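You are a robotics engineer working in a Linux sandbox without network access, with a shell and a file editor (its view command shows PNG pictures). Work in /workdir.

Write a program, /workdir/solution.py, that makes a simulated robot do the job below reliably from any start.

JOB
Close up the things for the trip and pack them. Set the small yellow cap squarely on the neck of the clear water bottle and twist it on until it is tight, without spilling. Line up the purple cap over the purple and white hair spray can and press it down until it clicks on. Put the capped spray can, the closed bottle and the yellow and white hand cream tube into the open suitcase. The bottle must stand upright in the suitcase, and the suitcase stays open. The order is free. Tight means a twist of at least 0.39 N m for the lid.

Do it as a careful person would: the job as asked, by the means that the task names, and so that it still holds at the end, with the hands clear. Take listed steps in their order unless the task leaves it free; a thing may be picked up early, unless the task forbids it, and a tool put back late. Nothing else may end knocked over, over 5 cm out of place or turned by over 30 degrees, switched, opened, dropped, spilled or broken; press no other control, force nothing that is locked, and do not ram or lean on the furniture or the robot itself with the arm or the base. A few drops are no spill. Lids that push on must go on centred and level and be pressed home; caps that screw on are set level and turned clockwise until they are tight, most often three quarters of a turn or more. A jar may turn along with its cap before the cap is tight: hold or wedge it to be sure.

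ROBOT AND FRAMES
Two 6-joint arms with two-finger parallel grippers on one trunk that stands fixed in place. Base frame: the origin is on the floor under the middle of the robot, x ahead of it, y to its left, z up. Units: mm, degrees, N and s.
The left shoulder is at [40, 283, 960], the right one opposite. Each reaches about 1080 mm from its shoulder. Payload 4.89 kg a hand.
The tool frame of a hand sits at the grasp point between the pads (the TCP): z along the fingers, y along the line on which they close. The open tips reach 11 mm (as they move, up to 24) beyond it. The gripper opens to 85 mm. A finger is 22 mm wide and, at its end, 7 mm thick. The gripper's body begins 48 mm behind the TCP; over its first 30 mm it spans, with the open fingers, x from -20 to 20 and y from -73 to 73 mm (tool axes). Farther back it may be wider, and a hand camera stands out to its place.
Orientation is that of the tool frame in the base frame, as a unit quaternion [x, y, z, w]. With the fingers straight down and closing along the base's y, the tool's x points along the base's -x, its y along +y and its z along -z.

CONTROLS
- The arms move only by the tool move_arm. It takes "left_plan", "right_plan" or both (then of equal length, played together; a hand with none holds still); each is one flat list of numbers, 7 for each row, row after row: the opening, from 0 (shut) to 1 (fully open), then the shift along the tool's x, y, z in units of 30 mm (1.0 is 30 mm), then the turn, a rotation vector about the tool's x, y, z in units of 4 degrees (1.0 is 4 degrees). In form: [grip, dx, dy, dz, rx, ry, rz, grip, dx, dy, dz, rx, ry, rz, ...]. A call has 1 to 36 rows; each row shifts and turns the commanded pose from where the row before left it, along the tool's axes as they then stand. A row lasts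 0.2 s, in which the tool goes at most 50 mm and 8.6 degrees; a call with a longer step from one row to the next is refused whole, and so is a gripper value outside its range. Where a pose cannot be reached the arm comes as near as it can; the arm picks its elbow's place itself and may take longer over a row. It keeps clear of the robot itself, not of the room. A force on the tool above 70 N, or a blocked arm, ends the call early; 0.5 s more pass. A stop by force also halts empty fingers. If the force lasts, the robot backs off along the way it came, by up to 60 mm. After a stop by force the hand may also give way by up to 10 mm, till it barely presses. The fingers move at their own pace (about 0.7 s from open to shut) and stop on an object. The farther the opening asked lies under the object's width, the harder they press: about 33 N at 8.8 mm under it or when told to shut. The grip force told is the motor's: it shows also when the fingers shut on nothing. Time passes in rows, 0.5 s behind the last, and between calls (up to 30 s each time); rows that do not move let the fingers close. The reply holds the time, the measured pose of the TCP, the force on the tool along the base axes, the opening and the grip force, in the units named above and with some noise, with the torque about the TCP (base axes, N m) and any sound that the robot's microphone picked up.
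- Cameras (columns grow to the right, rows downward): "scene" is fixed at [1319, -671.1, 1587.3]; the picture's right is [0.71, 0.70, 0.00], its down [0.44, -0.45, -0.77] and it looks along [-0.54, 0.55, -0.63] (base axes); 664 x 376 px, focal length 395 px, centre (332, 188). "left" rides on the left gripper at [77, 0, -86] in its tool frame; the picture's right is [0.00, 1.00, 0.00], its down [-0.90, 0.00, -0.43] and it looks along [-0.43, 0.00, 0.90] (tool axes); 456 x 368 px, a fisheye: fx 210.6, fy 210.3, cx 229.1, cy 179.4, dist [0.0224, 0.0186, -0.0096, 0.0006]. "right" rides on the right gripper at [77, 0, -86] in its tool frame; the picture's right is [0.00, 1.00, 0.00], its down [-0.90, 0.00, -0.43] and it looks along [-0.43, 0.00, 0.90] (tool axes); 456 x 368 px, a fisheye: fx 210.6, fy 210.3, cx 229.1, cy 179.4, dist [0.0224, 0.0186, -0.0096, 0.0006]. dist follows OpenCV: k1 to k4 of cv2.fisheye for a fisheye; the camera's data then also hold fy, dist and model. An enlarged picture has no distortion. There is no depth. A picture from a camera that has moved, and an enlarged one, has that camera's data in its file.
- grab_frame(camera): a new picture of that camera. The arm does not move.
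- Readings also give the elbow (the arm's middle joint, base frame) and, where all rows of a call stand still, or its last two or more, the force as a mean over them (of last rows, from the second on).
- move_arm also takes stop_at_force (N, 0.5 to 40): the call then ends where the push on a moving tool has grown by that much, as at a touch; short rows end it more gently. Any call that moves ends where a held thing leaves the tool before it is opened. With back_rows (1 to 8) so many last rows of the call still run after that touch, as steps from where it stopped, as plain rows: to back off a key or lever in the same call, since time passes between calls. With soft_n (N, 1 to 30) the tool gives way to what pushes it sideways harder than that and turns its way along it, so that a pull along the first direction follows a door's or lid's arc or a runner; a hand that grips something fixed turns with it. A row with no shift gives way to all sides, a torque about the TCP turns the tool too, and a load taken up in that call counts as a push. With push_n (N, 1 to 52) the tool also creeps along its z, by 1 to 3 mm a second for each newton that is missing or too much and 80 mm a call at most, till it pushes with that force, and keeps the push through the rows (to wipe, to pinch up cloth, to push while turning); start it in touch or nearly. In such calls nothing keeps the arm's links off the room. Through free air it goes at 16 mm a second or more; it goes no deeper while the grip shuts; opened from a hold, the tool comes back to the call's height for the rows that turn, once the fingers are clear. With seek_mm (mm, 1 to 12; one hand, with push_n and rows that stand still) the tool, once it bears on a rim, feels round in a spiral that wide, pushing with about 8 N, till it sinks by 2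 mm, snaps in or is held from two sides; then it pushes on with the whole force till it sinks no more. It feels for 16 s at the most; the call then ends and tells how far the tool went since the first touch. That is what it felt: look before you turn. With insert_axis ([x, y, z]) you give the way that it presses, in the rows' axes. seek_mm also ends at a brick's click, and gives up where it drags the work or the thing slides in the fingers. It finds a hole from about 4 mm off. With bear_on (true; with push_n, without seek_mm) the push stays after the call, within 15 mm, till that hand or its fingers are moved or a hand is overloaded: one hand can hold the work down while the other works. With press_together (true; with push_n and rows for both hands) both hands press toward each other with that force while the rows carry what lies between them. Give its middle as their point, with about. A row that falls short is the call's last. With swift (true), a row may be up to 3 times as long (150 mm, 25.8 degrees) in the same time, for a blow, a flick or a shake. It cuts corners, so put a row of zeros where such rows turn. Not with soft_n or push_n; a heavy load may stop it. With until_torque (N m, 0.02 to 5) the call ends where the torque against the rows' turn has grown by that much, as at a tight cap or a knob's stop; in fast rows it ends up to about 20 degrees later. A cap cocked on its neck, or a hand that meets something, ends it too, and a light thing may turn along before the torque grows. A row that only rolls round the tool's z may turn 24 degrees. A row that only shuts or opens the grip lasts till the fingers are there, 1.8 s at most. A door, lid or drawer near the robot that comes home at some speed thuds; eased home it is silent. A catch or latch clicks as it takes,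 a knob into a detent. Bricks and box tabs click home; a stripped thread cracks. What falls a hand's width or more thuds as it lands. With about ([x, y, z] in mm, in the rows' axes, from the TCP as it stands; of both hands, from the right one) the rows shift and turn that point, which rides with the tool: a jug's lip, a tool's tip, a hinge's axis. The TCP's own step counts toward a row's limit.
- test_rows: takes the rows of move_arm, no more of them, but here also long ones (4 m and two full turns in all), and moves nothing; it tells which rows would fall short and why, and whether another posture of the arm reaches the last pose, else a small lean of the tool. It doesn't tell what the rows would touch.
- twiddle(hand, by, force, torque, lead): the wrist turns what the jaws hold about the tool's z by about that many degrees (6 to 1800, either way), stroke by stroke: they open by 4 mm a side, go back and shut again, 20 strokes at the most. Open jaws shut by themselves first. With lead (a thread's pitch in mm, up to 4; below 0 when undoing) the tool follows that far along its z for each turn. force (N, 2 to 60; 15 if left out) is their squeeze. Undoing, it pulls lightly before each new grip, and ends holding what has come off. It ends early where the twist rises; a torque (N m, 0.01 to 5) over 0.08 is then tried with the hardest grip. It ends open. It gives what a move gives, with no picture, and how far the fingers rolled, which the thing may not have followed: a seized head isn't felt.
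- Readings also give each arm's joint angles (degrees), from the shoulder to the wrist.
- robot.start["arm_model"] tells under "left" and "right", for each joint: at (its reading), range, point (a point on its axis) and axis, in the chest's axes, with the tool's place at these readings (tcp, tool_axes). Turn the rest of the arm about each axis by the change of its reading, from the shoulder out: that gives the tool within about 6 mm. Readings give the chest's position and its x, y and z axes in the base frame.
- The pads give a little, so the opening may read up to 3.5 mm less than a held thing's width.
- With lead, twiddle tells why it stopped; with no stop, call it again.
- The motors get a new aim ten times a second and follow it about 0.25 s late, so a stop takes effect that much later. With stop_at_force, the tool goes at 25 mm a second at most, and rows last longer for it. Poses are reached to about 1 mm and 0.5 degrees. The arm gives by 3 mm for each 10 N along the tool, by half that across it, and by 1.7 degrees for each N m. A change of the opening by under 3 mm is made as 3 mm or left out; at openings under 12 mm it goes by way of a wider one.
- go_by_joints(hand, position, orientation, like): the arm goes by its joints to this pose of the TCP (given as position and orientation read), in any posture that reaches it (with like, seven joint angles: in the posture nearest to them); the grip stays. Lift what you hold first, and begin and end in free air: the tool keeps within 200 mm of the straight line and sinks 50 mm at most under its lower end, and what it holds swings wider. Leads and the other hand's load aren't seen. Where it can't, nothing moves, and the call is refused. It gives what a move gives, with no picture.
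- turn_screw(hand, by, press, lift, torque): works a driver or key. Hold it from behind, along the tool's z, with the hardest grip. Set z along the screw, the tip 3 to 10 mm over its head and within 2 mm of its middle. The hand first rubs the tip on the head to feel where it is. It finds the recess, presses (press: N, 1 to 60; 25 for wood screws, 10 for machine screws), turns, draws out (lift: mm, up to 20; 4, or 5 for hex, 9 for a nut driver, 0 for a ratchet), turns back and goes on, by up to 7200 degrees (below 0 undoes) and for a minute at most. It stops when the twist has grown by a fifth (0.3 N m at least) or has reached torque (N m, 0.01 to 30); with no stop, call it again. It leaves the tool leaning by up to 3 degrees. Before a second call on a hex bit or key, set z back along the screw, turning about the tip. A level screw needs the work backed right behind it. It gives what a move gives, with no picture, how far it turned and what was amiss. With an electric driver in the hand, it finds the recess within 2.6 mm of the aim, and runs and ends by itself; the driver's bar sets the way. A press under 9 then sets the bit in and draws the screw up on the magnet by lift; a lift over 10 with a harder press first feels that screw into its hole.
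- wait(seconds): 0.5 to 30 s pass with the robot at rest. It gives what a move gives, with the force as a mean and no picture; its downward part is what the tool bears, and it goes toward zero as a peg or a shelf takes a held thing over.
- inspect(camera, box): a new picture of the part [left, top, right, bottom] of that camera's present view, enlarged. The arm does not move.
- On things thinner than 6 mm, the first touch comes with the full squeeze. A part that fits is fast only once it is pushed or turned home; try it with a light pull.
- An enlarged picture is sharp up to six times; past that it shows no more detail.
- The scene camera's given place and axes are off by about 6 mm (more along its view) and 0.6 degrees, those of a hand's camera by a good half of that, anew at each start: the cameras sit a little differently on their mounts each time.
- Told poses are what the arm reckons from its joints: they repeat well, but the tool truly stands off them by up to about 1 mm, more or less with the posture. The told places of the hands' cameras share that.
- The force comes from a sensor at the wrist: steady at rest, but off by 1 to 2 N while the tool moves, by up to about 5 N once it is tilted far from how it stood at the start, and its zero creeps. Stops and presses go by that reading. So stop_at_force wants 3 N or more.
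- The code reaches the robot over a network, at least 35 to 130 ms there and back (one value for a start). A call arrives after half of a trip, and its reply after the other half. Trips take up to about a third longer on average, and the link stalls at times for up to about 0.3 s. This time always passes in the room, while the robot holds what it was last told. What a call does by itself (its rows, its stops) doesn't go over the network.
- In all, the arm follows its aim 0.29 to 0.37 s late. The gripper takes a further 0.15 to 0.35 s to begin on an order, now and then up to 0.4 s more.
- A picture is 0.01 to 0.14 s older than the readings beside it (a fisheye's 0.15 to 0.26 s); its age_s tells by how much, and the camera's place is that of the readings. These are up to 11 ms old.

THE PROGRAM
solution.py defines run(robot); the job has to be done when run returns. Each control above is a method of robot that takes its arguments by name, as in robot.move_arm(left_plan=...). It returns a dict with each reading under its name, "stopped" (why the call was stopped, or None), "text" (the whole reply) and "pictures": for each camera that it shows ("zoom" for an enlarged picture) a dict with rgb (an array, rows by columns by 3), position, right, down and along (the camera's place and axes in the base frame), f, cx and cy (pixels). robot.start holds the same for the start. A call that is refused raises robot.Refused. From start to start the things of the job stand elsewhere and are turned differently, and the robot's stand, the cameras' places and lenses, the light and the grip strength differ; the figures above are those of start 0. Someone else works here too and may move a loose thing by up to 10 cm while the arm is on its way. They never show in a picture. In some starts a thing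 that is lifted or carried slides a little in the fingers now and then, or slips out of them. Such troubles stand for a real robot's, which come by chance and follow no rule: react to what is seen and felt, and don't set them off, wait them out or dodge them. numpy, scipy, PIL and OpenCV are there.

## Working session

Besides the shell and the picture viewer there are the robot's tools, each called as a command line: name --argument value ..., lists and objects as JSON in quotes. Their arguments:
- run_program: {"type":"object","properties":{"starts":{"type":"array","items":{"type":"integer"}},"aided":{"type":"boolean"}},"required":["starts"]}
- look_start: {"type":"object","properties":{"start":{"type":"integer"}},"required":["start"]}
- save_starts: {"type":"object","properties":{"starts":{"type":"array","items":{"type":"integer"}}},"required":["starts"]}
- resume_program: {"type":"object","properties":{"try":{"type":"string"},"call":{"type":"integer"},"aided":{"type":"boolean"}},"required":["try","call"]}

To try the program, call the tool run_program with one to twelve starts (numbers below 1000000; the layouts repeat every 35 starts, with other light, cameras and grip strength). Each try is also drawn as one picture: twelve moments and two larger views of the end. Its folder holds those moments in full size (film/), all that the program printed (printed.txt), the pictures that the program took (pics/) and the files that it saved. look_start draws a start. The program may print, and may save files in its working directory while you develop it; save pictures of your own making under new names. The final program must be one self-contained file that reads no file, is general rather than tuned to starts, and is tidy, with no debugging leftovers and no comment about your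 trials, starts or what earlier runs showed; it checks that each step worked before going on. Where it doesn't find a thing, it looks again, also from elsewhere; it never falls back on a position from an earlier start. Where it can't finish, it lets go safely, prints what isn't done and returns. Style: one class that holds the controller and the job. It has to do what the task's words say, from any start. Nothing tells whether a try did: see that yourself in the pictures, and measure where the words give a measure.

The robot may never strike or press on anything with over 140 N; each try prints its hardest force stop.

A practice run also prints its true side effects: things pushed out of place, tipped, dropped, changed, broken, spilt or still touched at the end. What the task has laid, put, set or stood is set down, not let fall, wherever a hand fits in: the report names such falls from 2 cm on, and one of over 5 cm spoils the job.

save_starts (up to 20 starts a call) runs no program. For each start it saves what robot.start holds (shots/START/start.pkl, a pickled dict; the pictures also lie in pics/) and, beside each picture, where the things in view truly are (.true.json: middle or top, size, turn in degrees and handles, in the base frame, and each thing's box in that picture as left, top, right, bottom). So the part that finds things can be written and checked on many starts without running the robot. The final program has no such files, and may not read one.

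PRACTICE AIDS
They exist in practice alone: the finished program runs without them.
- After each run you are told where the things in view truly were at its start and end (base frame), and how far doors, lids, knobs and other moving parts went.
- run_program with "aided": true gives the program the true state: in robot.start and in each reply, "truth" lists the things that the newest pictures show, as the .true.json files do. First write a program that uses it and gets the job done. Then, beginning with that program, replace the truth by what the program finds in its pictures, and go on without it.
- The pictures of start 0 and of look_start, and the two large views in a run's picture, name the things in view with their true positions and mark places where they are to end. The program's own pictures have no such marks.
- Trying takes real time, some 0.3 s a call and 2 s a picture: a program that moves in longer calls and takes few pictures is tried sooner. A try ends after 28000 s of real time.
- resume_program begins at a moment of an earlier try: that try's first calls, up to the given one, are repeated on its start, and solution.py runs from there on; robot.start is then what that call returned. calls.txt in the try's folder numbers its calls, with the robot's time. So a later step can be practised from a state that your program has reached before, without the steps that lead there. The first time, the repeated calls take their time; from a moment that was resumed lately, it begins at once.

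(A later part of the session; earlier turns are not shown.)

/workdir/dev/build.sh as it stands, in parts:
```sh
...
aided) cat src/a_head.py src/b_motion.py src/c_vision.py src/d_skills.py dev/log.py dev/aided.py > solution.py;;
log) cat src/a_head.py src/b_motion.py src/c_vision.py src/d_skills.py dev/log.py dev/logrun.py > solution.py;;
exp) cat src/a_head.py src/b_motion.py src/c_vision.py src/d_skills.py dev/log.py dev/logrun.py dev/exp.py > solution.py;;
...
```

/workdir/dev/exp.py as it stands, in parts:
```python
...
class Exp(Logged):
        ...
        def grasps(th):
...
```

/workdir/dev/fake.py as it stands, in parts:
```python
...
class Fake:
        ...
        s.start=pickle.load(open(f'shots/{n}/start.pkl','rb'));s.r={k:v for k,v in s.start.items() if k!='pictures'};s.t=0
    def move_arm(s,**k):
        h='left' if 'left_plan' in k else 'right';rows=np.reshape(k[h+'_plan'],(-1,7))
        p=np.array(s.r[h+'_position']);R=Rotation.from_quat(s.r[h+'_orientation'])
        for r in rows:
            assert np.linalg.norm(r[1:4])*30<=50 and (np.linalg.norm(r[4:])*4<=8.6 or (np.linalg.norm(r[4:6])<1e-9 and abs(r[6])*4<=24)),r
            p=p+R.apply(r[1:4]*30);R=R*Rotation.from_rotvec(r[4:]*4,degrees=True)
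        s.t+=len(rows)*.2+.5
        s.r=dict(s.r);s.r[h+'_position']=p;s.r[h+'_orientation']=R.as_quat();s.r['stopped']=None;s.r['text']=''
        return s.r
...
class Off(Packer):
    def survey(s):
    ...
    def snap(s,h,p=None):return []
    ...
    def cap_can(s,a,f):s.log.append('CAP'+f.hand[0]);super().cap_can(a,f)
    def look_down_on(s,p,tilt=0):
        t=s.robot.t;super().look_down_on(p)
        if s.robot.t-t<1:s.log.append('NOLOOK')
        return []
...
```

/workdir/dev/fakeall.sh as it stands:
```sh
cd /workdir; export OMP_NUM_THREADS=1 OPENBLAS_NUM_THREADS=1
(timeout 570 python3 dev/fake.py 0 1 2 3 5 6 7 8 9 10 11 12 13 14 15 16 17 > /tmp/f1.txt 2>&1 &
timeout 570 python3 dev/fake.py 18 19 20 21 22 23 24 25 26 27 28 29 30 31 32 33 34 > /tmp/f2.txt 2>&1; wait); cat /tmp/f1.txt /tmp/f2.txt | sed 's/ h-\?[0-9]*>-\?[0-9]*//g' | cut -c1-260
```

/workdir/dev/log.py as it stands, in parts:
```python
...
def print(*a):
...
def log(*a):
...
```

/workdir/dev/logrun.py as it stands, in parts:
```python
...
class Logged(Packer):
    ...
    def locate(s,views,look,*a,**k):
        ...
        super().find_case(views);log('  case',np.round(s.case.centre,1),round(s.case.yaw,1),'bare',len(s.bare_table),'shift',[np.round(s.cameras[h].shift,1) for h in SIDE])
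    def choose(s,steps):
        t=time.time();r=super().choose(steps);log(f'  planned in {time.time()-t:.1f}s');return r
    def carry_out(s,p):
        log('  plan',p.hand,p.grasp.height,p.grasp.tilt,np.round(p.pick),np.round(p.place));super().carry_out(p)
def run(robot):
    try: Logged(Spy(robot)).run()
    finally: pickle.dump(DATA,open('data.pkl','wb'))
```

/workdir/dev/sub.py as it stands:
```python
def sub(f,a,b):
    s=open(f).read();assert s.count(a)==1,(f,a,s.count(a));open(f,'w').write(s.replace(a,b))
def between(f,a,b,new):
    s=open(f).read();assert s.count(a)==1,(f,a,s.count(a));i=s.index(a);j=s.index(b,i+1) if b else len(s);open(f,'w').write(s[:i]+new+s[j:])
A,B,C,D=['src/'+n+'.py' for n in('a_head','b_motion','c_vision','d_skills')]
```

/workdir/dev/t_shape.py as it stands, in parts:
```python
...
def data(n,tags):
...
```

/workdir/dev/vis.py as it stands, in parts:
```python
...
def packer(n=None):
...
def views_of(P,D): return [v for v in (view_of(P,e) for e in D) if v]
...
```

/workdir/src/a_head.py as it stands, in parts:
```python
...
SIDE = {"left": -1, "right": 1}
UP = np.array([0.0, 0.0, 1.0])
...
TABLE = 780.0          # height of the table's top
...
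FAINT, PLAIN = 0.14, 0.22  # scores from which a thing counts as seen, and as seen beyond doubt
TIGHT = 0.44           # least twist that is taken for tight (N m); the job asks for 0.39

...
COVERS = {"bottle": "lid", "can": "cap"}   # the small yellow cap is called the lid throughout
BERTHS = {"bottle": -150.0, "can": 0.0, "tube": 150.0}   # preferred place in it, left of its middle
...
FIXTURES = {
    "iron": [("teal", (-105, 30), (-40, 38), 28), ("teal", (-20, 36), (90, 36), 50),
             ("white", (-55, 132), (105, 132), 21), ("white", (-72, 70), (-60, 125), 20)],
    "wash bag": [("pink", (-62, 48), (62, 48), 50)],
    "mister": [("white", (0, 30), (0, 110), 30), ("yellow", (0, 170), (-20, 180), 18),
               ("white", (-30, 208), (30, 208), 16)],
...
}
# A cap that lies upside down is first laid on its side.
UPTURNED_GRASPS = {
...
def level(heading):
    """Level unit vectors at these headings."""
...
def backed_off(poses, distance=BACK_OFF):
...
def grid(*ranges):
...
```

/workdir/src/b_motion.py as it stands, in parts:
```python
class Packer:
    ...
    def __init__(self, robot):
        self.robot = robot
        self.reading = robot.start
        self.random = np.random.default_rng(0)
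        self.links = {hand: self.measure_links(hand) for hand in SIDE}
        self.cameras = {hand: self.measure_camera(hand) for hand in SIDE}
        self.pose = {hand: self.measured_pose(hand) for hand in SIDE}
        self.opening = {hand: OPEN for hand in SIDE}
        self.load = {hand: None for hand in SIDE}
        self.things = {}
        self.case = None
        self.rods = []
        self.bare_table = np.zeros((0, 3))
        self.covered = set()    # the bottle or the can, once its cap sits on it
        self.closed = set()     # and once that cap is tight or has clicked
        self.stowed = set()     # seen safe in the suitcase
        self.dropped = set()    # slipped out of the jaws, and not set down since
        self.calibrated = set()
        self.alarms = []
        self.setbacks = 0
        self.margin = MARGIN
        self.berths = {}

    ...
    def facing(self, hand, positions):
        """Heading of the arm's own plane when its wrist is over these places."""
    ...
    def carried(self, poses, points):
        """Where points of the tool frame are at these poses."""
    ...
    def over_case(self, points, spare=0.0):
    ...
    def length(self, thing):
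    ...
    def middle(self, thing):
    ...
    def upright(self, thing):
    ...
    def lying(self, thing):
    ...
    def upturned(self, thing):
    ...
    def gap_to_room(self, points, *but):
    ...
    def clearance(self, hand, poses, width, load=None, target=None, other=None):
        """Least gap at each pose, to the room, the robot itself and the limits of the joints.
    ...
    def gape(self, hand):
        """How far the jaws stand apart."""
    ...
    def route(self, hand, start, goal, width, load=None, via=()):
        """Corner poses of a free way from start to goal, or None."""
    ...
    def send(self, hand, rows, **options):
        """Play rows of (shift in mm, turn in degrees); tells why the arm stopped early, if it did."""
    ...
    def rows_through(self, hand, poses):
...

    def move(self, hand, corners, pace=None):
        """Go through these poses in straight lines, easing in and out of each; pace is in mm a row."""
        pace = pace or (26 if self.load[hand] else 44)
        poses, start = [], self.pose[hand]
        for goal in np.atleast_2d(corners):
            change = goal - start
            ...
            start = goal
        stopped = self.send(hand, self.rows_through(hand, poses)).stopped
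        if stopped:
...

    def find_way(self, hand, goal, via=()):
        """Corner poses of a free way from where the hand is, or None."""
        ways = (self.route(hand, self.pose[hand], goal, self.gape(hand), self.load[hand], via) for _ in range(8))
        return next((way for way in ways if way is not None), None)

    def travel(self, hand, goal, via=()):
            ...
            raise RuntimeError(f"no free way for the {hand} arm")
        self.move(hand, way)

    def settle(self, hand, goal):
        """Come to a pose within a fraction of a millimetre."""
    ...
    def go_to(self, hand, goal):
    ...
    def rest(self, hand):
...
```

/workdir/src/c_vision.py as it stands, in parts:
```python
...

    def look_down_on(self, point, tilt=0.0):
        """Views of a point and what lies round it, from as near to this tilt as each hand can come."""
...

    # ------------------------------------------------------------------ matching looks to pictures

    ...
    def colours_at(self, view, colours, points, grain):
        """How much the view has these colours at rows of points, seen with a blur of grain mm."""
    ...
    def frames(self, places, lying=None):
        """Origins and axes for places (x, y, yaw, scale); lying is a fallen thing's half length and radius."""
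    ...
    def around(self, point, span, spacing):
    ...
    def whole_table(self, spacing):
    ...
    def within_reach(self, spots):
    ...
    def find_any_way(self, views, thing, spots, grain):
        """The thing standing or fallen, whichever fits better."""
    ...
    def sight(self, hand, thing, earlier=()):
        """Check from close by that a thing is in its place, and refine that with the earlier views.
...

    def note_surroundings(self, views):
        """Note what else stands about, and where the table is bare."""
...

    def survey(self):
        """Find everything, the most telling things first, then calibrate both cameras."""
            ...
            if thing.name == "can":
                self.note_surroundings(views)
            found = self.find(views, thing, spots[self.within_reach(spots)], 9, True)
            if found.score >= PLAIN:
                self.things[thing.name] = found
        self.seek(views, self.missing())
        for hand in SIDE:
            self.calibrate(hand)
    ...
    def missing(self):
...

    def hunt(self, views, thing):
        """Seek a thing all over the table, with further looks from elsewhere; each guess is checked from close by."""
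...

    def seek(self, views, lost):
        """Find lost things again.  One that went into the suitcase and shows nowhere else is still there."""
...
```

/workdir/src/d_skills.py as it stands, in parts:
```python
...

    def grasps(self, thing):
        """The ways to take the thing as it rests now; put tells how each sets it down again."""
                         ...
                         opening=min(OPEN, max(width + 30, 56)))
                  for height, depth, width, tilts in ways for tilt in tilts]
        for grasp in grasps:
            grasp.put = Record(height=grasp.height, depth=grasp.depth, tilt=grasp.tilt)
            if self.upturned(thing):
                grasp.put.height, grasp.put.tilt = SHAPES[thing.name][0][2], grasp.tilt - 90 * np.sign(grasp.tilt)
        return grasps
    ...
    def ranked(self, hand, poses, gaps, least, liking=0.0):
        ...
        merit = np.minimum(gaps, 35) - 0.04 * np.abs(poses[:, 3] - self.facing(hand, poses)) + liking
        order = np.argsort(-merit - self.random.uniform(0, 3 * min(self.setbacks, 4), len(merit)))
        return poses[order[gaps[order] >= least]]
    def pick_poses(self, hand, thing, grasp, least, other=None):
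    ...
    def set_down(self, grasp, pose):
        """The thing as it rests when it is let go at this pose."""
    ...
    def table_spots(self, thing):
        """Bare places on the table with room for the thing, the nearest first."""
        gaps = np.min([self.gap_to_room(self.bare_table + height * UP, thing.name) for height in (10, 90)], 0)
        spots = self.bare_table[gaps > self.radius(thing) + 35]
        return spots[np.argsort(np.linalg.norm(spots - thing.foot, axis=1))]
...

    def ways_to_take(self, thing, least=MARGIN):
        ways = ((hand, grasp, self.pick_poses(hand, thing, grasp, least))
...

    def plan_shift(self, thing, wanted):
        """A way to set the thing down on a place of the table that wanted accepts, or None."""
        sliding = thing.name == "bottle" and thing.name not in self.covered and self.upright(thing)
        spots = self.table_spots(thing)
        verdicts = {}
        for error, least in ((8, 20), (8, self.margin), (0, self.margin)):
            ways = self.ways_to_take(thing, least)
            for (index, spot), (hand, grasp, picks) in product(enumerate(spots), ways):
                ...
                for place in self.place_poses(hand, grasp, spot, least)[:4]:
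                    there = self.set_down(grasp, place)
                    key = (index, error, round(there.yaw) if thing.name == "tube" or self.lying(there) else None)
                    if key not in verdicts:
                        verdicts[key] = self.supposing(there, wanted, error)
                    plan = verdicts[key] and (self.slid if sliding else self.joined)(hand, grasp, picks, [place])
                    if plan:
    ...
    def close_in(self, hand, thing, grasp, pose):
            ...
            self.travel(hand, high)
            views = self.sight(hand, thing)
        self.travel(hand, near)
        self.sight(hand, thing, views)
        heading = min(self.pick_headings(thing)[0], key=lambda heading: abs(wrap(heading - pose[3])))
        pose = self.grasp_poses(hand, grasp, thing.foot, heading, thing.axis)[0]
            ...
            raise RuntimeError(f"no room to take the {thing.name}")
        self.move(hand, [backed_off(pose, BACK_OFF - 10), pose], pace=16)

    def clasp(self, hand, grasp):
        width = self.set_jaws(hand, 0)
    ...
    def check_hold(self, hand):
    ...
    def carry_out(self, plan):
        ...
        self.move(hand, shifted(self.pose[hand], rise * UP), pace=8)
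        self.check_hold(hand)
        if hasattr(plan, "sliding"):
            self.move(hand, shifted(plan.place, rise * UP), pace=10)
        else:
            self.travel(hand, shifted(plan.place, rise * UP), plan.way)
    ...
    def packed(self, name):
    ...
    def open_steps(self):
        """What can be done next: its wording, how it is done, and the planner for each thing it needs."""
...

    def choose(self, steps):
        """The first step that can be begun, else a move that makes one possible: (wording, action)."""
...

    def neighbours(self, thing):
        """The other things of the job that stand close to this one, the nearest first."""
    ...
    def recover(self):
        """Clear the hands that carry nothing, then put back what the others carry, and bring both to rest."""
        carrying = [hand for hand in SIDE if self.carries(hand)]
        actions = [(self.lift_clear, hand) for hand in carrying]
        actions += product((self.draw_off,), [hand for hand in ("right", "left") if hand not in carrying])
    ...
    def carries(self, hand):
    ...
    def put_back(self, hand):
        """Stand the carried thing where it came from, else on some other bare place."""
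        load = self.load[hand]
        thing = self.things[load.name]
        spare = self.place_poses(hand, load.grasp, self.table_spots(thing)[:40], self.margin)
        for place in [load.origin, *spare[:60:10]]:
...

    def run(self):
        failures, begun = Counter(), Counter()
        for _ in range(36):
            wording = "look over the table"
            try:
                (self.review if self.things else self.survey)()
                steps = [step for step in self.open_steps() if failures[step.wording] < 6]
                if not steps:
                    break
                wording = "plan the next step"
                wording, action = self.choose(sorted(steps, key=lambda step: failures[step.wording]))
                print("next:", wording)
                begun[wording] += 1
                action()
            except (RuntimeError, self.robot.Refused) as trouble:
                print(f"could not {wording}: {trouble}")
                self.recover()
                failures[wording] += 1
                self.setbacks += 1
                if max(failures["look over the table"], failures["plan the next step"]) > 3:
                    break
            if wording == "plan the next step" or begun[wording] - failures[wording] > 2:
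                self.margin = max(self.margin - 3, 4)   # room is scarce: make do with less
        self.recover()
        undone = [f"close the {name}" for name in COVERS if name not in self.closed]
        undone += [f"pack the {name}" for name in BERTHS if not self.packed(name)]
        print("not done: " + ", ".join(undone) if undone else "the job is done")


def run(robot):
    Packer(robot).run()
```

View /workdir/runs/026_start74/film.png

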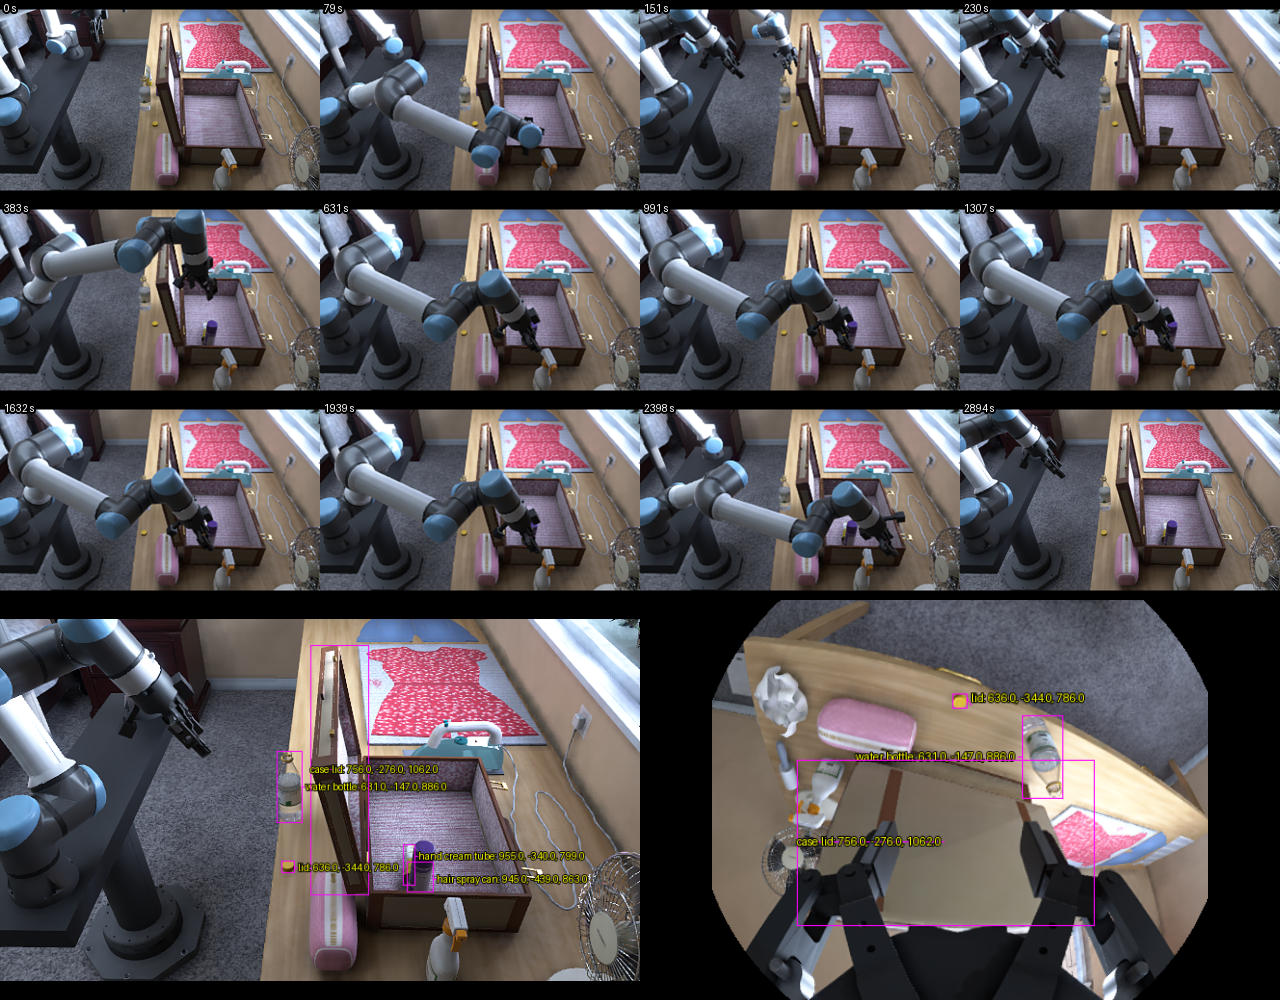

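```bash
cd /workdir && grep -E -B3 "passed its limit" runs/026_start74/log.txt | grep -E "^    #.* n=|plan" | sed -E 's/; the commanded.*//; s/\(the readings.*//' | cut -c1-200 | sed -n 1,10p; grep -E "plan right 38" runs/026_start74/log.txt | head -3; echo ==16; grep -E "next:|plan |find (tube)|could not|cannot|heard|stopped|trouble|EXP" runs/026_start16/log.txt | sed -E 's/; the commanded.*//; s/\(the readings.*//' | cut -c1-180 | sed -n 1,62p
```

```text
    #386 859.7 r n=34  p=[1038.8, -634.0, 1051.2] F=[-1.7, -0.8, 1.7] Tz=0.08 w=71.0 g=0.0 q7=164.4 
    #388 863.0 r n=11  p=[1030.7, -636.5, 958.1] F=[-0.3, -0.9, 5.6] Tz=0.08 w=71.0 g=0.1 q7=157.5 ['stops so far: 1, the hardest at 83 N', 'stopped in row 11 (right hand): the force on the tool passe
    #417 939.3 r n=34  p=[1034.9, -637.6, 1048.8] F=[-1.6, -1.9, 1.2] Tz=0.16 w=71.0 g=0.0 q7=162.1 ['stops so far: 1, the hardest at 83 N']
    #419 941.4 r n=6  p=[1034.3, -636.6, 958.4] F=[-0.8, -1.2, 3.6] Tz=0.14 w=71.0 g=0.1 q7=160.2 ['stops so far: 2, the hardest at 84 N', 'stopped in row 6 (right hand): the force on the tool passed 
    #448 1013.3 r n=33  p=[1033.2, -639.2, 1050.0] F=[-1.6, -0.6, 0.8] Tz=0.06 w=71.0 g=0.2 q7=162.2 ['stops so far: 2, the hardest at 84 N']
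    #450 1015.8 r n=6  p=[1034.1, -637.0, 959.2] F=[-1.4, 0.1, 6.3] Tz=0.02 w=71.0 g=0.1 q7=160.1 ['stops so far: 3, the hardest at 84 N', 'stopped in row 6 (right hand): the force on the tool passed 
    #479 1090.5 r n=33  p=[1034.7, -636.2, 1048.0] F=[-1.5, -1.3, 1.1] Tz=0.11 w=71.0 g=0.1 q7=161.1 ['stops so far: 3, the hardest at 84 N']
    #481 1092.7 r n=6  p=[1031.7, -636.4, 957.1] F=[-0.6, -1.0, 4.5] Tz=0.12 w=71.0 g=0.1 q7=159.1 ['stops so far: 4, the hardest at 87 N', 'stopped in row 6 (right hand): the force on the tool passed
    #510 1167.0 r n=33  p=[1032.6, -634.2, 1052.7] F=[-2.0, -1.4, 0.5] Tz=0.12 w=71.0 g=0.0 q7=161.3 ['stops so far: 4, the hardest at 87 N']
    #512 1169.2 r n=6  p=[1029.5, -635.7, 957.3] F=[-0.7, -0.9, 4.4] Tz=0.09 w=71.0 g=0.0 q7=159.7 ['stops so far: 5, the hardest at 88 N', 'stopped in row 6 (right hand): the force on the tool passed
  plan right 38 50 [1091. -639.  810. -183.  -40.] [ 641. -419.  826.  -36.   50.]
  plan right 38 50 [1093. -640.  810. -183.  -40.] [ 640. -420.  826.  -24.   50.]
  plan right 38 50 [1090. -639.  810. -183.  -40.] [ 639. -422.  826.  -12.   50.]
==16
  find tube v12 s=0.44 at [655. 324. 850.] yaw 151 moved -1.0 
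  find tube v12 s=0.43 at [654. 324. 850.] yaw 155 moved 1.3 
  plan left 104 50 [ 657.  330.  890. -115.   50.] [681. 252. 885.  36. -40.]
  find tube v1 s=0.55 at [655. 325. 850.] yaw 152 moved 2.1 
  find tube v1 s=0.57 at [655. 325. 850.] yaw 148 moved 0.6 
  find tube v2 s=0.56 at [655. 325. 850.] yaw 153 moved 0.3 
EXP laid tube
  find tube v6 s=0.02 at [640. 263. 850.] yaw -6 moved 42.8 
  find tube v12 s=0.08 at [661. 239. 850.] yaw 50 moved 23.6 
  find tube v12 LYING s=0.35 at [672. 251. 801.] yaw 37 moved 80.3 
  find tube v4 s=0.14 at [632. 219. 850.] yaw -18 moved 58.7 
  find tube v4 LYING s=0.42 at [674. 255. 801.] yaw 39 moved 77.0 
next: put the cap on the can
    #86 189.1 l n=6 {'push_n': 20} p=[590.7, 78.1, 969.4] F=[-4.3, 1.8, 21.0] Tz=0.0 w=14.4 g=0.4 q7=0.2 ['heard: snap']
  plan right 108 55 [584.  74. 894.  36.  55.] [698.  80. 812. 180. -35.]
EXP laid can
  find tube v6 LYING s=0.30 at [668. 255. 801.] yaw 42 moved 4.1 
next: pack the can
  plan right 85 60 [725.  81. 811. 180. -30.] [ 963. -245.  875.   76.   60.]
  find tube v6 LYING s=0.30 at [669. 255. 801.] yaw 42 moved 0.3 
next: move the tube to a better place
  plan left 38 -62 [ 649.  238.  812. -138.   28.] [630. 224. 824.  24. -62.]
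  find tube v1 LYING s=0.61 at [676. 252. 801.] yaw 35 moved 4.2 
  find tube v1 LYING s=0.48 at [677. 253. 801.] yaw 34 moved 1.5 
  find tube v2 LYING s=0.55 at [676. 252. 801.] yaw 34 moved 1.2 
    #163 347.4 l n=30  p=[640.7, 230.4, 847.8] F=[-0.3, -1.2, 0.9] Tz=-0.08 w=0.8 g=2.5 q7=-38.2 ['stopped in row 17 (left hand): the held thing left the tool']
could not move the tube to a better place: the left arm stopped: stopped in row 17 (left hand): the held thing left the tool
  find tube v6 LYING s=0.36 at [613. 270. 801.] yaw 127 moved 30.1 
  find tube v12 s=0.03 at [562. 319. 850.] yaw 18 moved 118.5 
  find tube v12 LYING s=0.44 at [612. 270. 801.] yaw 127 moved 29.5 
  find tube v4 s=0.08 at [647. 226. 850.] yaw 25 moved 7.7 
  find tube v4 LYING s=0.39 at [618. 277. 801.] yaw 121 moved 28.5 
next: move the tube to a better place
  plan left 38 -62 [632. 254. 812. -59.  28.] [655. 228. 824.  48. -62.]
  find tube v1 LYING s=0.59 at [613. 275. 801.] yaw 125 moved 1.5 
  find tube v1 LYING s=0.52 at [612. 274. 801.] yaw 125 moved 0.9 
  find tube v2 LYING s=0.56 at [613. 275. 801.] yaw 125 moved 0.9 
  find tube v6 s=0.46 at [647. 225. 850.] yaw 147 moved 5.5 
next: pack the tube
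  plan right 104 50 [643. 219. 890.  57.  50.] [1034. -339.  896.   38.   50.]
  find tube v1 s=0.62 at [648. 226. 850.] yaw 142 moved 1.9 
  find tube v1 s=0.61 at [648. 226. 850.] yaw 145 moved 0.7 
  find tube v2 s=0.61 at [648. 226. 850.] yaw 143 moved 0.2 
    #226 469.2 r n=36  p=[785.4, 125.9, 1008.0] F=[0.4, 1.0, 0.2] Tz=-0.01 w=4.4 g=0.9 q7=-10.6 ['stopped in row 10 (right hand): the held thing left the tool']
could not pack the tube: the right arm stopped: stopped in row 10 (right hand): the held thing left the tool
  find tube v6 s=0.12 at [803. 120. 850.] yaw 130 moved 18.3 
  find tube v12 s=0.14 at [803. 120. 850.] yaw 126 moved 18.3 
  find tube v12 LYING s=0.37 at [853. 101. 801.] yaw -20 moved 21.1 
  find tube v4 s=0.11 at [801. 120. 850.] yaw 147 moved 16.6 
  find tube v4 LYING s=0.38 at [856. 112. 801.] yaw 351 moved 21.2 
next: move the bottle to a better place
  plan left 92 62 [ 704. -140.  874.  -36.   62.] [ 644. -113.  874.  -36.   62.]
  find tube v6 LYING s=0.31 at [857. 109. 801.] yaw 347 moved 2.0 
next: screw the lid on the bottle
    #302 612.1 r n=2 {'push_n': 10, 'seek_mm': 5} p=[648.4, -115.5, 1011.5] F=[1.0, 1.3, 0.9] Tz=0.03 w=31.2 g=36.9 q7=-160.2 ['the right tool went since the first touch: [-2.2, 0.
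    #303 619.3 r n=36 {'push_n': 10, 'until_torque': 0.25} p=[649.6, -116.1, 1008.3] F=[0.8, 0.5, 0.9] Tz=-0.39 w=31.2 g=36.8 q7=93.0 ['stopped in row 34 (right hand): the torque g
  plan left 208 50 [ 644. -113.  994.  -24.   50.] [ 621. -110.  819.   84.  -40.]
EXP laid bottle
  find tube v6 LYING s=0.30 at [849. 111. 801.] yaw 346 moved 7.9 
next: move the bottle to a better place
  plan left 92 62 [ 625. -233.  816.   90.  -28.] [ 618. -336.  874.  -60.   62.]
  find tube v6 LYING s=0.28 at [857. 110. 801.] yaw 348 moved 8.1 
```

```bash
cd /workdir && grep -E -A14 "^next: pack the can" runs/026_start39/log.txt | grep -v inspect | sed -E 's/; the commanded.*//' | cut -c1-200 | sed -n 1,16p;  grep -E -A8 "could not pack" runs/026_start39/log.txt | cut -c1-160; grep -E "find tube|locate (iron|mister)" runs/026_start39/log.txt | cut -c1-120 | head -12; echo ==7;  grep -E -B7 -A3 "could not put" runs/026_start7/log.txt | sed -E 's/; the commanded.*//' | cut -c1-200
```

```text
next: pack the can
  plan left 143 60 [819. 220. 928.  -0.  60.] [947. -82. 934. -62.  60.]
    #138 286.2 l n=1  p=[491.3, 399.8, 1202.7] F=[0.1, -0.1, 0.4] Tz=0.0 w=77.6 g=0.0 q7=-46.7 
    #139 288.7 l n=9  p=[749.6, 220.5, 1076.4] F=[-0.6, -0.1, 0.7] Tz=0.0 w=77.6 g=0.1 q7=5.6 
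  find can v1 s=0.40 at [820. 225. 863.] yaw 0 moved 9.4 
    #141 290.6 l n=5  p=[749.1, 220.4, 968.2] F=[-0.7, -1.3, 1.2] Tz=0.15 w=77.6 g=0.1 q7=3.9 
  find can v1 s=0.46 at [818. 224. 863.] yaw 0 moved 2.0 
  find can v2 s=0.44 at [819. 225. 863.] yaw 0 moved 1.7 
    #143 293.3 l n=7  p=[811.2, 225.3, 927.5] F=[-1.3, -0.8, 1.3] Tz=0.08 w=77.6 g=0.0 q7=3.2 
    #144 295.6 l n=1  p=[811.1, 225.5, 927.7] F=[-1.5, -0.7, 1.2] Tz=0.09 w=48.0 g=32.8 q7=3.1 
    #145 297.8 l n=7  p=[810.9, 225.1, 957.8] F=[-0.7, -0.8, -0.9] Tz=0.08 w=48.0 g=33.0 q7=2.9 
    #146 299.8 l n=31  p=[831.0, 150.2, 1014.4] F=[-0.6, -0.9, 1.0] Tz=0.08 w=36.8 g=0.0 q7=-4.8 ['stopped in row 6 (left hand): the held thing left the tool']
could not pack the can: the left arm stopped: stopped in row 6 (left hand): the held thing left the tool
--
next: pack the can
  plan left 143 60 [818. 200. 928.  -0.  60.] [947. -82. 934. -62.  60.]
could not pack the can: the left arm stopped: stopped in row 6 (left hand): the held thing left the tool; the commanded pose is now the measured one
    #147 301.9 l n=7  p=[830.8, 150.3, 1039.5] F=[-1.0, -0.3, 1.3] Tz=0.05 w=0.0 g=25.5 q7=-4.4 
    #148 304.4 l n=8  p=[810.4, 225.8, 966.7] F=[-0.1, -1.3, 17.2] Tz=0.11 w=0.0 g=22.9 q7=3.0 
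    #149 305.7 l n=3 {'stop_at_force': 15} p=[810.1, 224.8, 966.7] F=[0.3, -1.1, 31.8] Tz=0.12 w=0.0 g=23.3 q7=3.1 
trouble in clearing the left hand: the left arm fell short
    #150 308.3 l n=1  p=[810.9, 225.6, 967.0] F=[-0.5, -1.1, 1.1] Tz=0.11 w=78.0 g=0.0 q7=3.3 
    #151 310.2 l n=6  p=[741.4, 223.4, 990.3] F=[-0.4, -0.8, 0.9] Tz=0.08 w=78.0 g=0.0 q7=3.8 
    #152 311.5 l n=3 {'stop_at_force': 15} p=[740.6, 224.8, 1005.6] F=[-1.0, -1.0, 0.6] Tz=0.1 w=78.0 g=0.0 q7=3.4 
    #153 315.3 l n=11  p=[490.6, 400.4, 1201.6] F=[0.2, -0.3, 0.5] Tz=0.02 w=78.0 g=0.0 q7=-47.0 
  find tube v12 s=0.42 at [643.  72. 850.] yaw 119 moved -1.0 
  locate iron s=0.14 [ 1.12588e+03  1.15010e+02 -2.00000e-02  1.00000e+00] 
  locate mister s=0.10 [ 1.24078e+03 -6.77860e+02  3.16660e+02  1.00000e+00] 
  find tube v12 s=0.41 at [643.  72. 850.] yaw 120 moved 0.1 
  find tube v1 s=0.59 at [642.  79. 850.] yaw 122 moved 7.0 
  find tube v1 s=0.54 at [644.  80. 850.] yaw 121 moved 2.4 
  find tube v2 s=0.55 at [643.  79. 850.] yaw 124 moved 1.7 
  find tube v2 s=0.12 at [ 931. -451.  856.] yaw 156 moved 5.2 
  find tube v12 s=0.04 at [ 917. -427.  856.] yaw 165 moved 22.3 
  find tube v12 LYING s=0.03 at [ 644. -225.  801.] yaw 102 moved 310.1 
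  find tube v2 s=0.19 at [1065. -605.  850.] yaw 86 moved 209.5 
  find tube v2 LYING s=0.28 at [1082. -553.  801.] yaw 71 moved 217.7 
==7
  find can v1 s=0.53 at [838. 205. 863.] yaw 0 moved 0.5 
    #84 180.7 l n=1  p=[867.3, 199.1, 1026.1] F=[0.9, -0.6, -0.3] Tz=-0.01 w=14.4 g=0.1 q7=0.2 
    #85 182.8 l n=7  p=[838.4, 204.6, 979.5] F=[0.6, 0.5, 0.1] Tz=-0.01 w=14.4 g=0.0 q7=-0.5 
    #86 185.0 l n=8 {'stop_at_force': 4.0} p=[838.6, 204.1, 970.3] F=[0.7, 0.2, 0.9] Tz=0.01 w=14.4 g=0.0 q7=-0.5 ['touch']
    #87 186.9 l n=6 {'push_n': 20} p=[838.8, 203.9, 969.8] F=[-1.8, 0.8, 20.9] Tz=0.01 w=14.4 g=0.8 q7=-0.5 
    #88 189.5 l n=6 {'push_n': 32} p=[838.4, 203.8, 965.8] F=[-2.0, -0.5, 28.5] Tz=0.0 w=20.4 g=8.1 q7=-0.7 ['heard: snap']
    #89 190.7 l n=4  p=[839.0, 204.5, 998.1] F=[0.4, -0.1, 0.9] Tz=0.0 w=14.4 g=0.0 q7=-0.7 ['stopped in row 4 (left hand): the held thing left the tool']
could not put the cap on the can: the left arm stopped: stopped in row 4 (left hand): the held thing left the tool
    #90 194.4 l n=15  p=[490.1, 399.0, 1199.5] F=[1.4, 1.0, 1.4] Tz=-0.13 w=14.4 g=0.1 q7=-46.4 
    #91 inspect {'camera': 'left', 'box': [31, 112, 191, 230]}
    #92 inspect {'camera': 'left', 'box': [93, 45, 323, 218]}
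```

```bash
cd /workdir && cat > /tmp/e.py <<'EOF'
import sys; sys.path.insert(0,'dev')
from sub import *
# ---- laying grasps
sub(A,'''# A cap that lies upside down is first''','''LAYING_TILTS = (90, -90, 115, -115, -130)   # for first moving them, still lying, to where there is room
# A cap that lies upside down is first''')
sub(D,'def grasps(self, thing):','def grasps(self, thing, laying=False):')
sub(D,'for height, depth, width, tilts in ways for tilt in tilts]','for height, depth, width, tilts in ways for tilt in (LAYING_TILTS if laying else tilts)]')
sub(D,'''            if self.upturned(thing):
                grasp.put''','''            if laying or self.upturned(thing):
                grasp.put''')
between(D,'    def ways_to_take(','    def plan_shift','''    def ways_to_take(self, thing, least=None, laying=False):
        ways = ((hand, grasp, self.pick_poses(hand, thing, grasp, least or self.margin))
                for grasp in self.grasps(thing, laying) for hand in SIDE)
        return list(islice((way for way in ways if len(way[2])), 5))

''')
sub(D,'''        spots = self.table_spots(thing)
        verdicts = {}
''','''        laying = self.lying(thing) and not self.ways_to_take(thing)
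        spots = self.table_spots(thing)
        verdicts = {}
''')
sub(D,'ways = self.ways_to_take(thing, least)','ways = self.ways_to_take(thing, least, laying)')
sub(D,'''        gaps = np.min([self.gap_to_room(self.bare_table + height * UP, thing.name) for height in (10, 90)], 0)
''','''        gaps = np.min([self.gap_to_room(self.bare_table + height * UP, thing.name) for height in (10, 90)], 0)
''')
sub(D,'''                    there = self.set_down(grasp, place)
''','''                    there = self.set_down(grasp, place)
                    ends = there.foot + np.outer([0, self.length(there)], there.axis)
                    if KDTree(self.bare_table[:, :2]).query(ends[:, :2])[0].max() > 45:
                        continue
''')
# ---- guarded approach
sub(B,'def move(self, hand, corners, pace=None):','def move(self, hand, corners, pace=None, **options):')
sub(B,'stopped = self.send(hand, self.rows_through(hand, poses)).stopped','stopped = self.send(hand, self.rows_through(hand, poses), **options).stopped')
sub(D,'''            views = self.sight(hand, thing)
        self.travel(hand, near)
''','''            views = self.sight(hand, thing)
            self.move(hand, near, stop_at_force=15)
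        self.go_to(hand, near)
''')
sub(D,'pose], pace=16)\n\n    def clasp','pose], pace=16, stop_at_force=15)\n\n    def clasp')
# ---- recovery
sub(D,'''        carrying = [hand for hand in SIDE if self.carries(hand)]
''','''        self.reading = self.robot.wait(seconds=1.5)   # jaws that have lost their hold shut meanwhile
        carrying = [hand for hand in SIDE if self.carries(hand)]
''')
sub(D,'''        load = self.load[hand]
        thing = self.things[load.name]
        spare''','''        self.check_hold(hand)
        load = self.load[hand]
        thing = self.things[load.name]
        spare''')
sub(D,'''                self.move(hand, way)
                if place is not''','''                self.move(hand, way)
                self.check_hold(hand)
                if place is not''')
# ---- limits on repeats
sub(B,'''        self.setbacks = 0
''','''        self.failures = Counter()
''')
sub(D,'min(self.setbacks, 4)','min(sum(self.failures.values()), 4)')
between(D,'    def choose(self','    def neighbours','''    def options(self, steps):
        """The steps that can be begun, then moves that make one possible, each as (wording, action)."""
        for step in steps:
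            plans = {name: planner(self.things[name]) for name, planner in step.needs.items()}
            step.unmet = [name for name, plan in plans.items() if not plan]
            if not step.unmet:
                yield step.wording, partial(step.action, *plans.values())
        wants = [(step, self.things[name]) for step in steps for name in step.unmet]
        wants.sort(key=lambda want: (self.upright(want[1]), len(want[0].unmet)))
        for step, thing in wants:
            needed = [thing.name] + [name for name in step.needs if name not in step.unmet]
            if not self.upturned(thing):
                yield from self.shifting(thing, lambda _: all(step.needs[name](self.things[name]) for name in needed))
            if not self.upright(thing):
                yield from self.shifting(thing, self.ways_to_take)
        for _, stuck in wants:
            for thing in self.neighbours(stuck):
                yield from self.shifting(thing, lambda there: np.linalg.norm(there.foot - stuck.foot) > 200)

    def shifting(self, thing, wanted):
        wording = f"move the {thing.name} to a better place"
        plan = self.failures[wording] < PATIENCE and self.plan_shift(thing, wanted)
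        return [(wording, partial(self.carry_out, plan))] if plan else []

''')
between(D,'    def run(self):','def run(robot)','''    def run(self):
        begun = Counter()
        for _ in range(36):
            wording = "look over the table"
            try:
                (self.review if self.things else self.survey)()
                steps = [step for step in self.open_steps() if self.failures[step.wording] < PATIENCE]
                if not steps:
                    break
                wording = "plan the next step"
                option = next(self.options(sorted(steps, key=lambda step: self.failures[step.wording])), None)
                if not option:
                    raise RuntimeError("found no way to go on")
                wording, action = option
                print("next:", wording)
                begun[wording] += 1
                action()
            except (RuntimeError, self.robot.Refused) as trouble:
                print(f"could not {wording}: {trouble}")
                self.failures[wording] += PATIENCE // 2 if "passed its limit" in str(trouble) else 1
                self.recover()
                if max(self.failures["look over the table"], self.failures["plan the next step"]) > 3:
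                    break
            if wording == "plan the next step" or begun[wording] - self.failures[wording] > 2:
                self.margin = max(self.margin - 3, 4)   # room is scarce: make do with less
        self.recover()
        undone = [f"close the {name}" for name in COVERS if name not in self.closed]
        undone += [f"pack the {name}" for name in BERTHS if not self.packed(name)]
        print("not done: " + ", ".join(undone) if undone else "the job is done")


''')
sub(A,'''TIGHT = 0.44''','''PATIENCE = 6           # a step is given up after so many failures; a collision counts as half of them
TIGHT = 0.44''')
# ---- hunting
between(C,'    def look_down_on(self','    # ------------------------------------------------------------------ matching','''    def look_down_on(self, point, tilt=0.0, earlier=()):
        """Views of a point from each hand that can come over it: near this tilt, and away from earlier views."""
        views = []
        for hand in SIDE:
            ways = grid(self.facing(hand, point) + np.arange(-100, 101, 25), (0, 15, 30, 45, 60))
            poses = backed_off(np.column_stack([np.tile(point, (len(ways), 1)), ways]), 330)
            poses = poses[self.clearance(hand, poses, self.gape(hand)) > 25]
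            eyes = self.carried(poses, self.cameras[hand].position[None])[:, 0]
            likeness = sum(np.maximum(150 - np.linalg.norm(eyes - view.position, axis=1), 0) for view in earlier)
            for pose in poses[np.argsort(np.abs(poses[:, 4] - tilt) + likeness, kind="stable")[:2]]:
                way = self.find_way(hand, pose, attempts=1)
                if way is not None:
                    self.move(hand, way)
                    views += self.snap(hand, point + 170 * level(np.arange(0, 360, 45))) + self.snap(hand)
                    self.rest(hand)
                    break
        return views

''')
sub(B,'def find_way(self, hand, goal, via=()):','def find_way(self, hand, goal, via=(), attempts=6):')
sub(B,'''        ways = (self.route(hand, self.pose[hand], goal, self.gape(hand), self.load[hand], via) for _ in range(8))
''','''        start, width = self.pose[hand], self.gape(hand)
        ways = (self.route(hand, start, goal, width, self.load[hand], via) for _ in range(attempts))
''')
between(C,'    def hunt(self','    def seek(self','''    def confirm(self, views, guess):
        """The thing, if two looks from different places agree on where it is; else None."""
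        for _ in range(2):
            views = self.look_down_on(self.middle(guess), 0 if self.over_case(guess.foot) else 30, views) or views
            found = self.find_any_way(views, guess, self.around(self.middle(guess), 64, 8), 6)
            if found.score < FAINT:
                break
            if guess.score >= FAINT and np.linalg.norm(self.middle(found) - self.middle(guess)) < 18:
                return found
            guess = found
        return None

    def hunt(self, views, thing):
        """Seek a thing, with further looks from elsewhere; one that was stood in the suitcase only there."""
        spots = self.whole_table(14)
        places = [self.case.centre, (700, -250, TABLE), (700, 250, TABLE)]
        if thing.foot is not None:
            places.insert(0, self.middle(thing))
            if self.over_case(thing.foot) and thing.name not in self.dropped:
                spots, places = spots[self.over_case(spots)], places[:2]
        for place in [None, *places]:
            if place is not None:
                views = self.look_down_on(np.array(place), 15, views) or views
            guess = self.find_any_way(views, thing, spots, 9)
            if guess.score >= 0.7 * FAINT:
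                found = self.confirm(views, guess)
                if found:
                    return found
                spots = spots[np.linalg.norm((spots - self.middle(guess))[:, :2], axis=1) > 40]
        return None

''')
between(C,'    def note_surroundings(self','    def survey(self','''    def note_fixtures(self, views):
        """Note what else stands about, if it shows in these views and is not yet known."""
        spots = self.whole_table(28)
        for name in [name for name in FIXTURES if name not in self.fixtures]:
            free = ~self.over_case(spots, 30) & (self.gap_to_room(spots + 30 * UP) > 30)
            place, score = self.locate(views, name, spots[free], 14)
            origins, axes = self.frames(place[None])
            if score >= FAINT:
                self.fixtures.add(name)
                self.rods += [(*(origins[0] + np.insert(ends, 1, 0, 1) @ axes[0]), radius)
                              for _, *ends, radius in FIXTURES[name]]

    def note_bare_table(self, views):
        spots = self.whole_table(28)
        spots = spots[self.within_reach(spots) & ~self.over_case(spots, 30)]
        rings = spots[:, None] + np.r_[[[0, 0, 0]], 55 * level(np.arange(0, 360, 45))]
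        wood = np.percentile([self.colours_at(view, "wood", rings, 14) for view in views], 80, axis=0)
        self.bare_table = spots[wood.min(1) > 0.5]

''')
sub(C,'''                self.note_surroundings(views)
''','''                self.note_fixtures(views)
''')
sub(C,'''        self.seek(views, self.missing())
        for hand''','''        for side in (-1, 1):
            if len(self.fixtures) < len(FIXTURES):   # the suitcase may hide them
                self.note_fixtures(self.look_down_on(self.case.centre + (0, side * 380, 120), 30) or views)
        self.note_bare_table(views)
        self.seek(views, self.missing())
        for hand''')
sub(B,'''        self.rods = []
''','''        self.fixtures = set()
        self.rods = []
''')
sub('dev/logrun.py','''    def choose(s,steps):
        t=time.time();r=super().choose(steps);log(f'  planned in {time.time()-t:.1f}s');return r
''','')
sub('dev/fake.py','def look_down_on(s,p,tilt=0):','def look_down_on(s,p,tilt=0,earlier=()):')
sub('dev/fake.py','''    def move_arm(s,**k):''','''    def wait(s,seconds):return s.r
    def move_arm(s,**k):''')
EOF
python3 /tmp/e.py && grep -n "setbacks\|note_surr\|choose" src/*.py dev/*.py | cut -c1-140; cat > dev/t_mis.py <<'EOF'
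from vis import *
for d in('026_start74','026_start39'):
    D=pickle.load(open(f'runs/{d}/data.pkl','rb'));P=packer();seen=[]
    for a,b in zip(D,D[1:]):
        if 'model' in b['pic'] and 'model' not in a['pic'] and a['n']>20 and a['position'][0]>700 and a['position'][1]<-400 and all(np.linalg.norm(a['position']-q)>40 for q in seen):
            seen.append(a['position'])
            for e in(a,b):e['pic']['rgb']=cv2.imdecode(e['pic']['rgb'],1)
            V=views_of(P,[a,b]);P.case=a['case'];P.things={};sp=P.whole_table(28);sp=sp[~P.over_case(sp,30)]
            print(d,a['n'],np.round(a['position']),[(n,np.round(p[:3]).tolist(),round(float(s),2)) for n in('mister','iron') for p,s in[P.locate(V,n,sp,14)]],flush=True)
EOF
python3 dev/t_mis.py
```

```text
src/d_skills.py:44:        """The poses with enough room, the roomiest and least twisted first; setbacks shake that order."""
dev/t_survey.py:7:    if th.name=='can':P.note_surroundings(V);rep('fix')
026_start74 40 [ 806. -684. 1176.] [('mister', [961.0, -634.0, 110.0], 0.29), ('iron', [1216.0, 278.0, 90.0], 0.13)]
026_start74 58 [ 732. -637. 1122.] [('mister', [958.0, -648.0, 130.0], 0.35), ('iron', [1153.0, 142.0, 264.0], 0.06)]
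026_start74 91 [ 802. -664. 1123.] [('mister', [962.0, -647.0, 114.0], 0.35), ('iron', [1155.0, 142.0, 230.0], 0.09)]
026_start74 168 [ 787. -576. 1251.] [('mister', [965.0, -643.0, 285.0], 0.26), ('iron', [1223.0, 55.0, 238.0], 0.08)]
026_start74 186 [ 794. -755. 1109.] [('mister', [955.0, -642.0, 306.0], 0.35), ('iron', [1197.0, 295.0, 237.0], 0.04)]
026_start39 40 [ 810. -694. 1178.] [('mister', [967.0, -632.0, 282.0], 0.33), ('iron', [1223.0, 274.0, 91.0], 0.13)]
026_start39 58 [ 799. -753. 1040.] [('mister', [962.0, -656.0, 156.0], 0.35), ('iron', [1267.0, 581.0, 94.0], 0.0)]
026_start39 332 [ 789. -644. 1221.] [('mister', [967.0, -645.0, 289.0], 0.34), ('iron', [1110.0, 95.0, 225.0], 0.17)]
```

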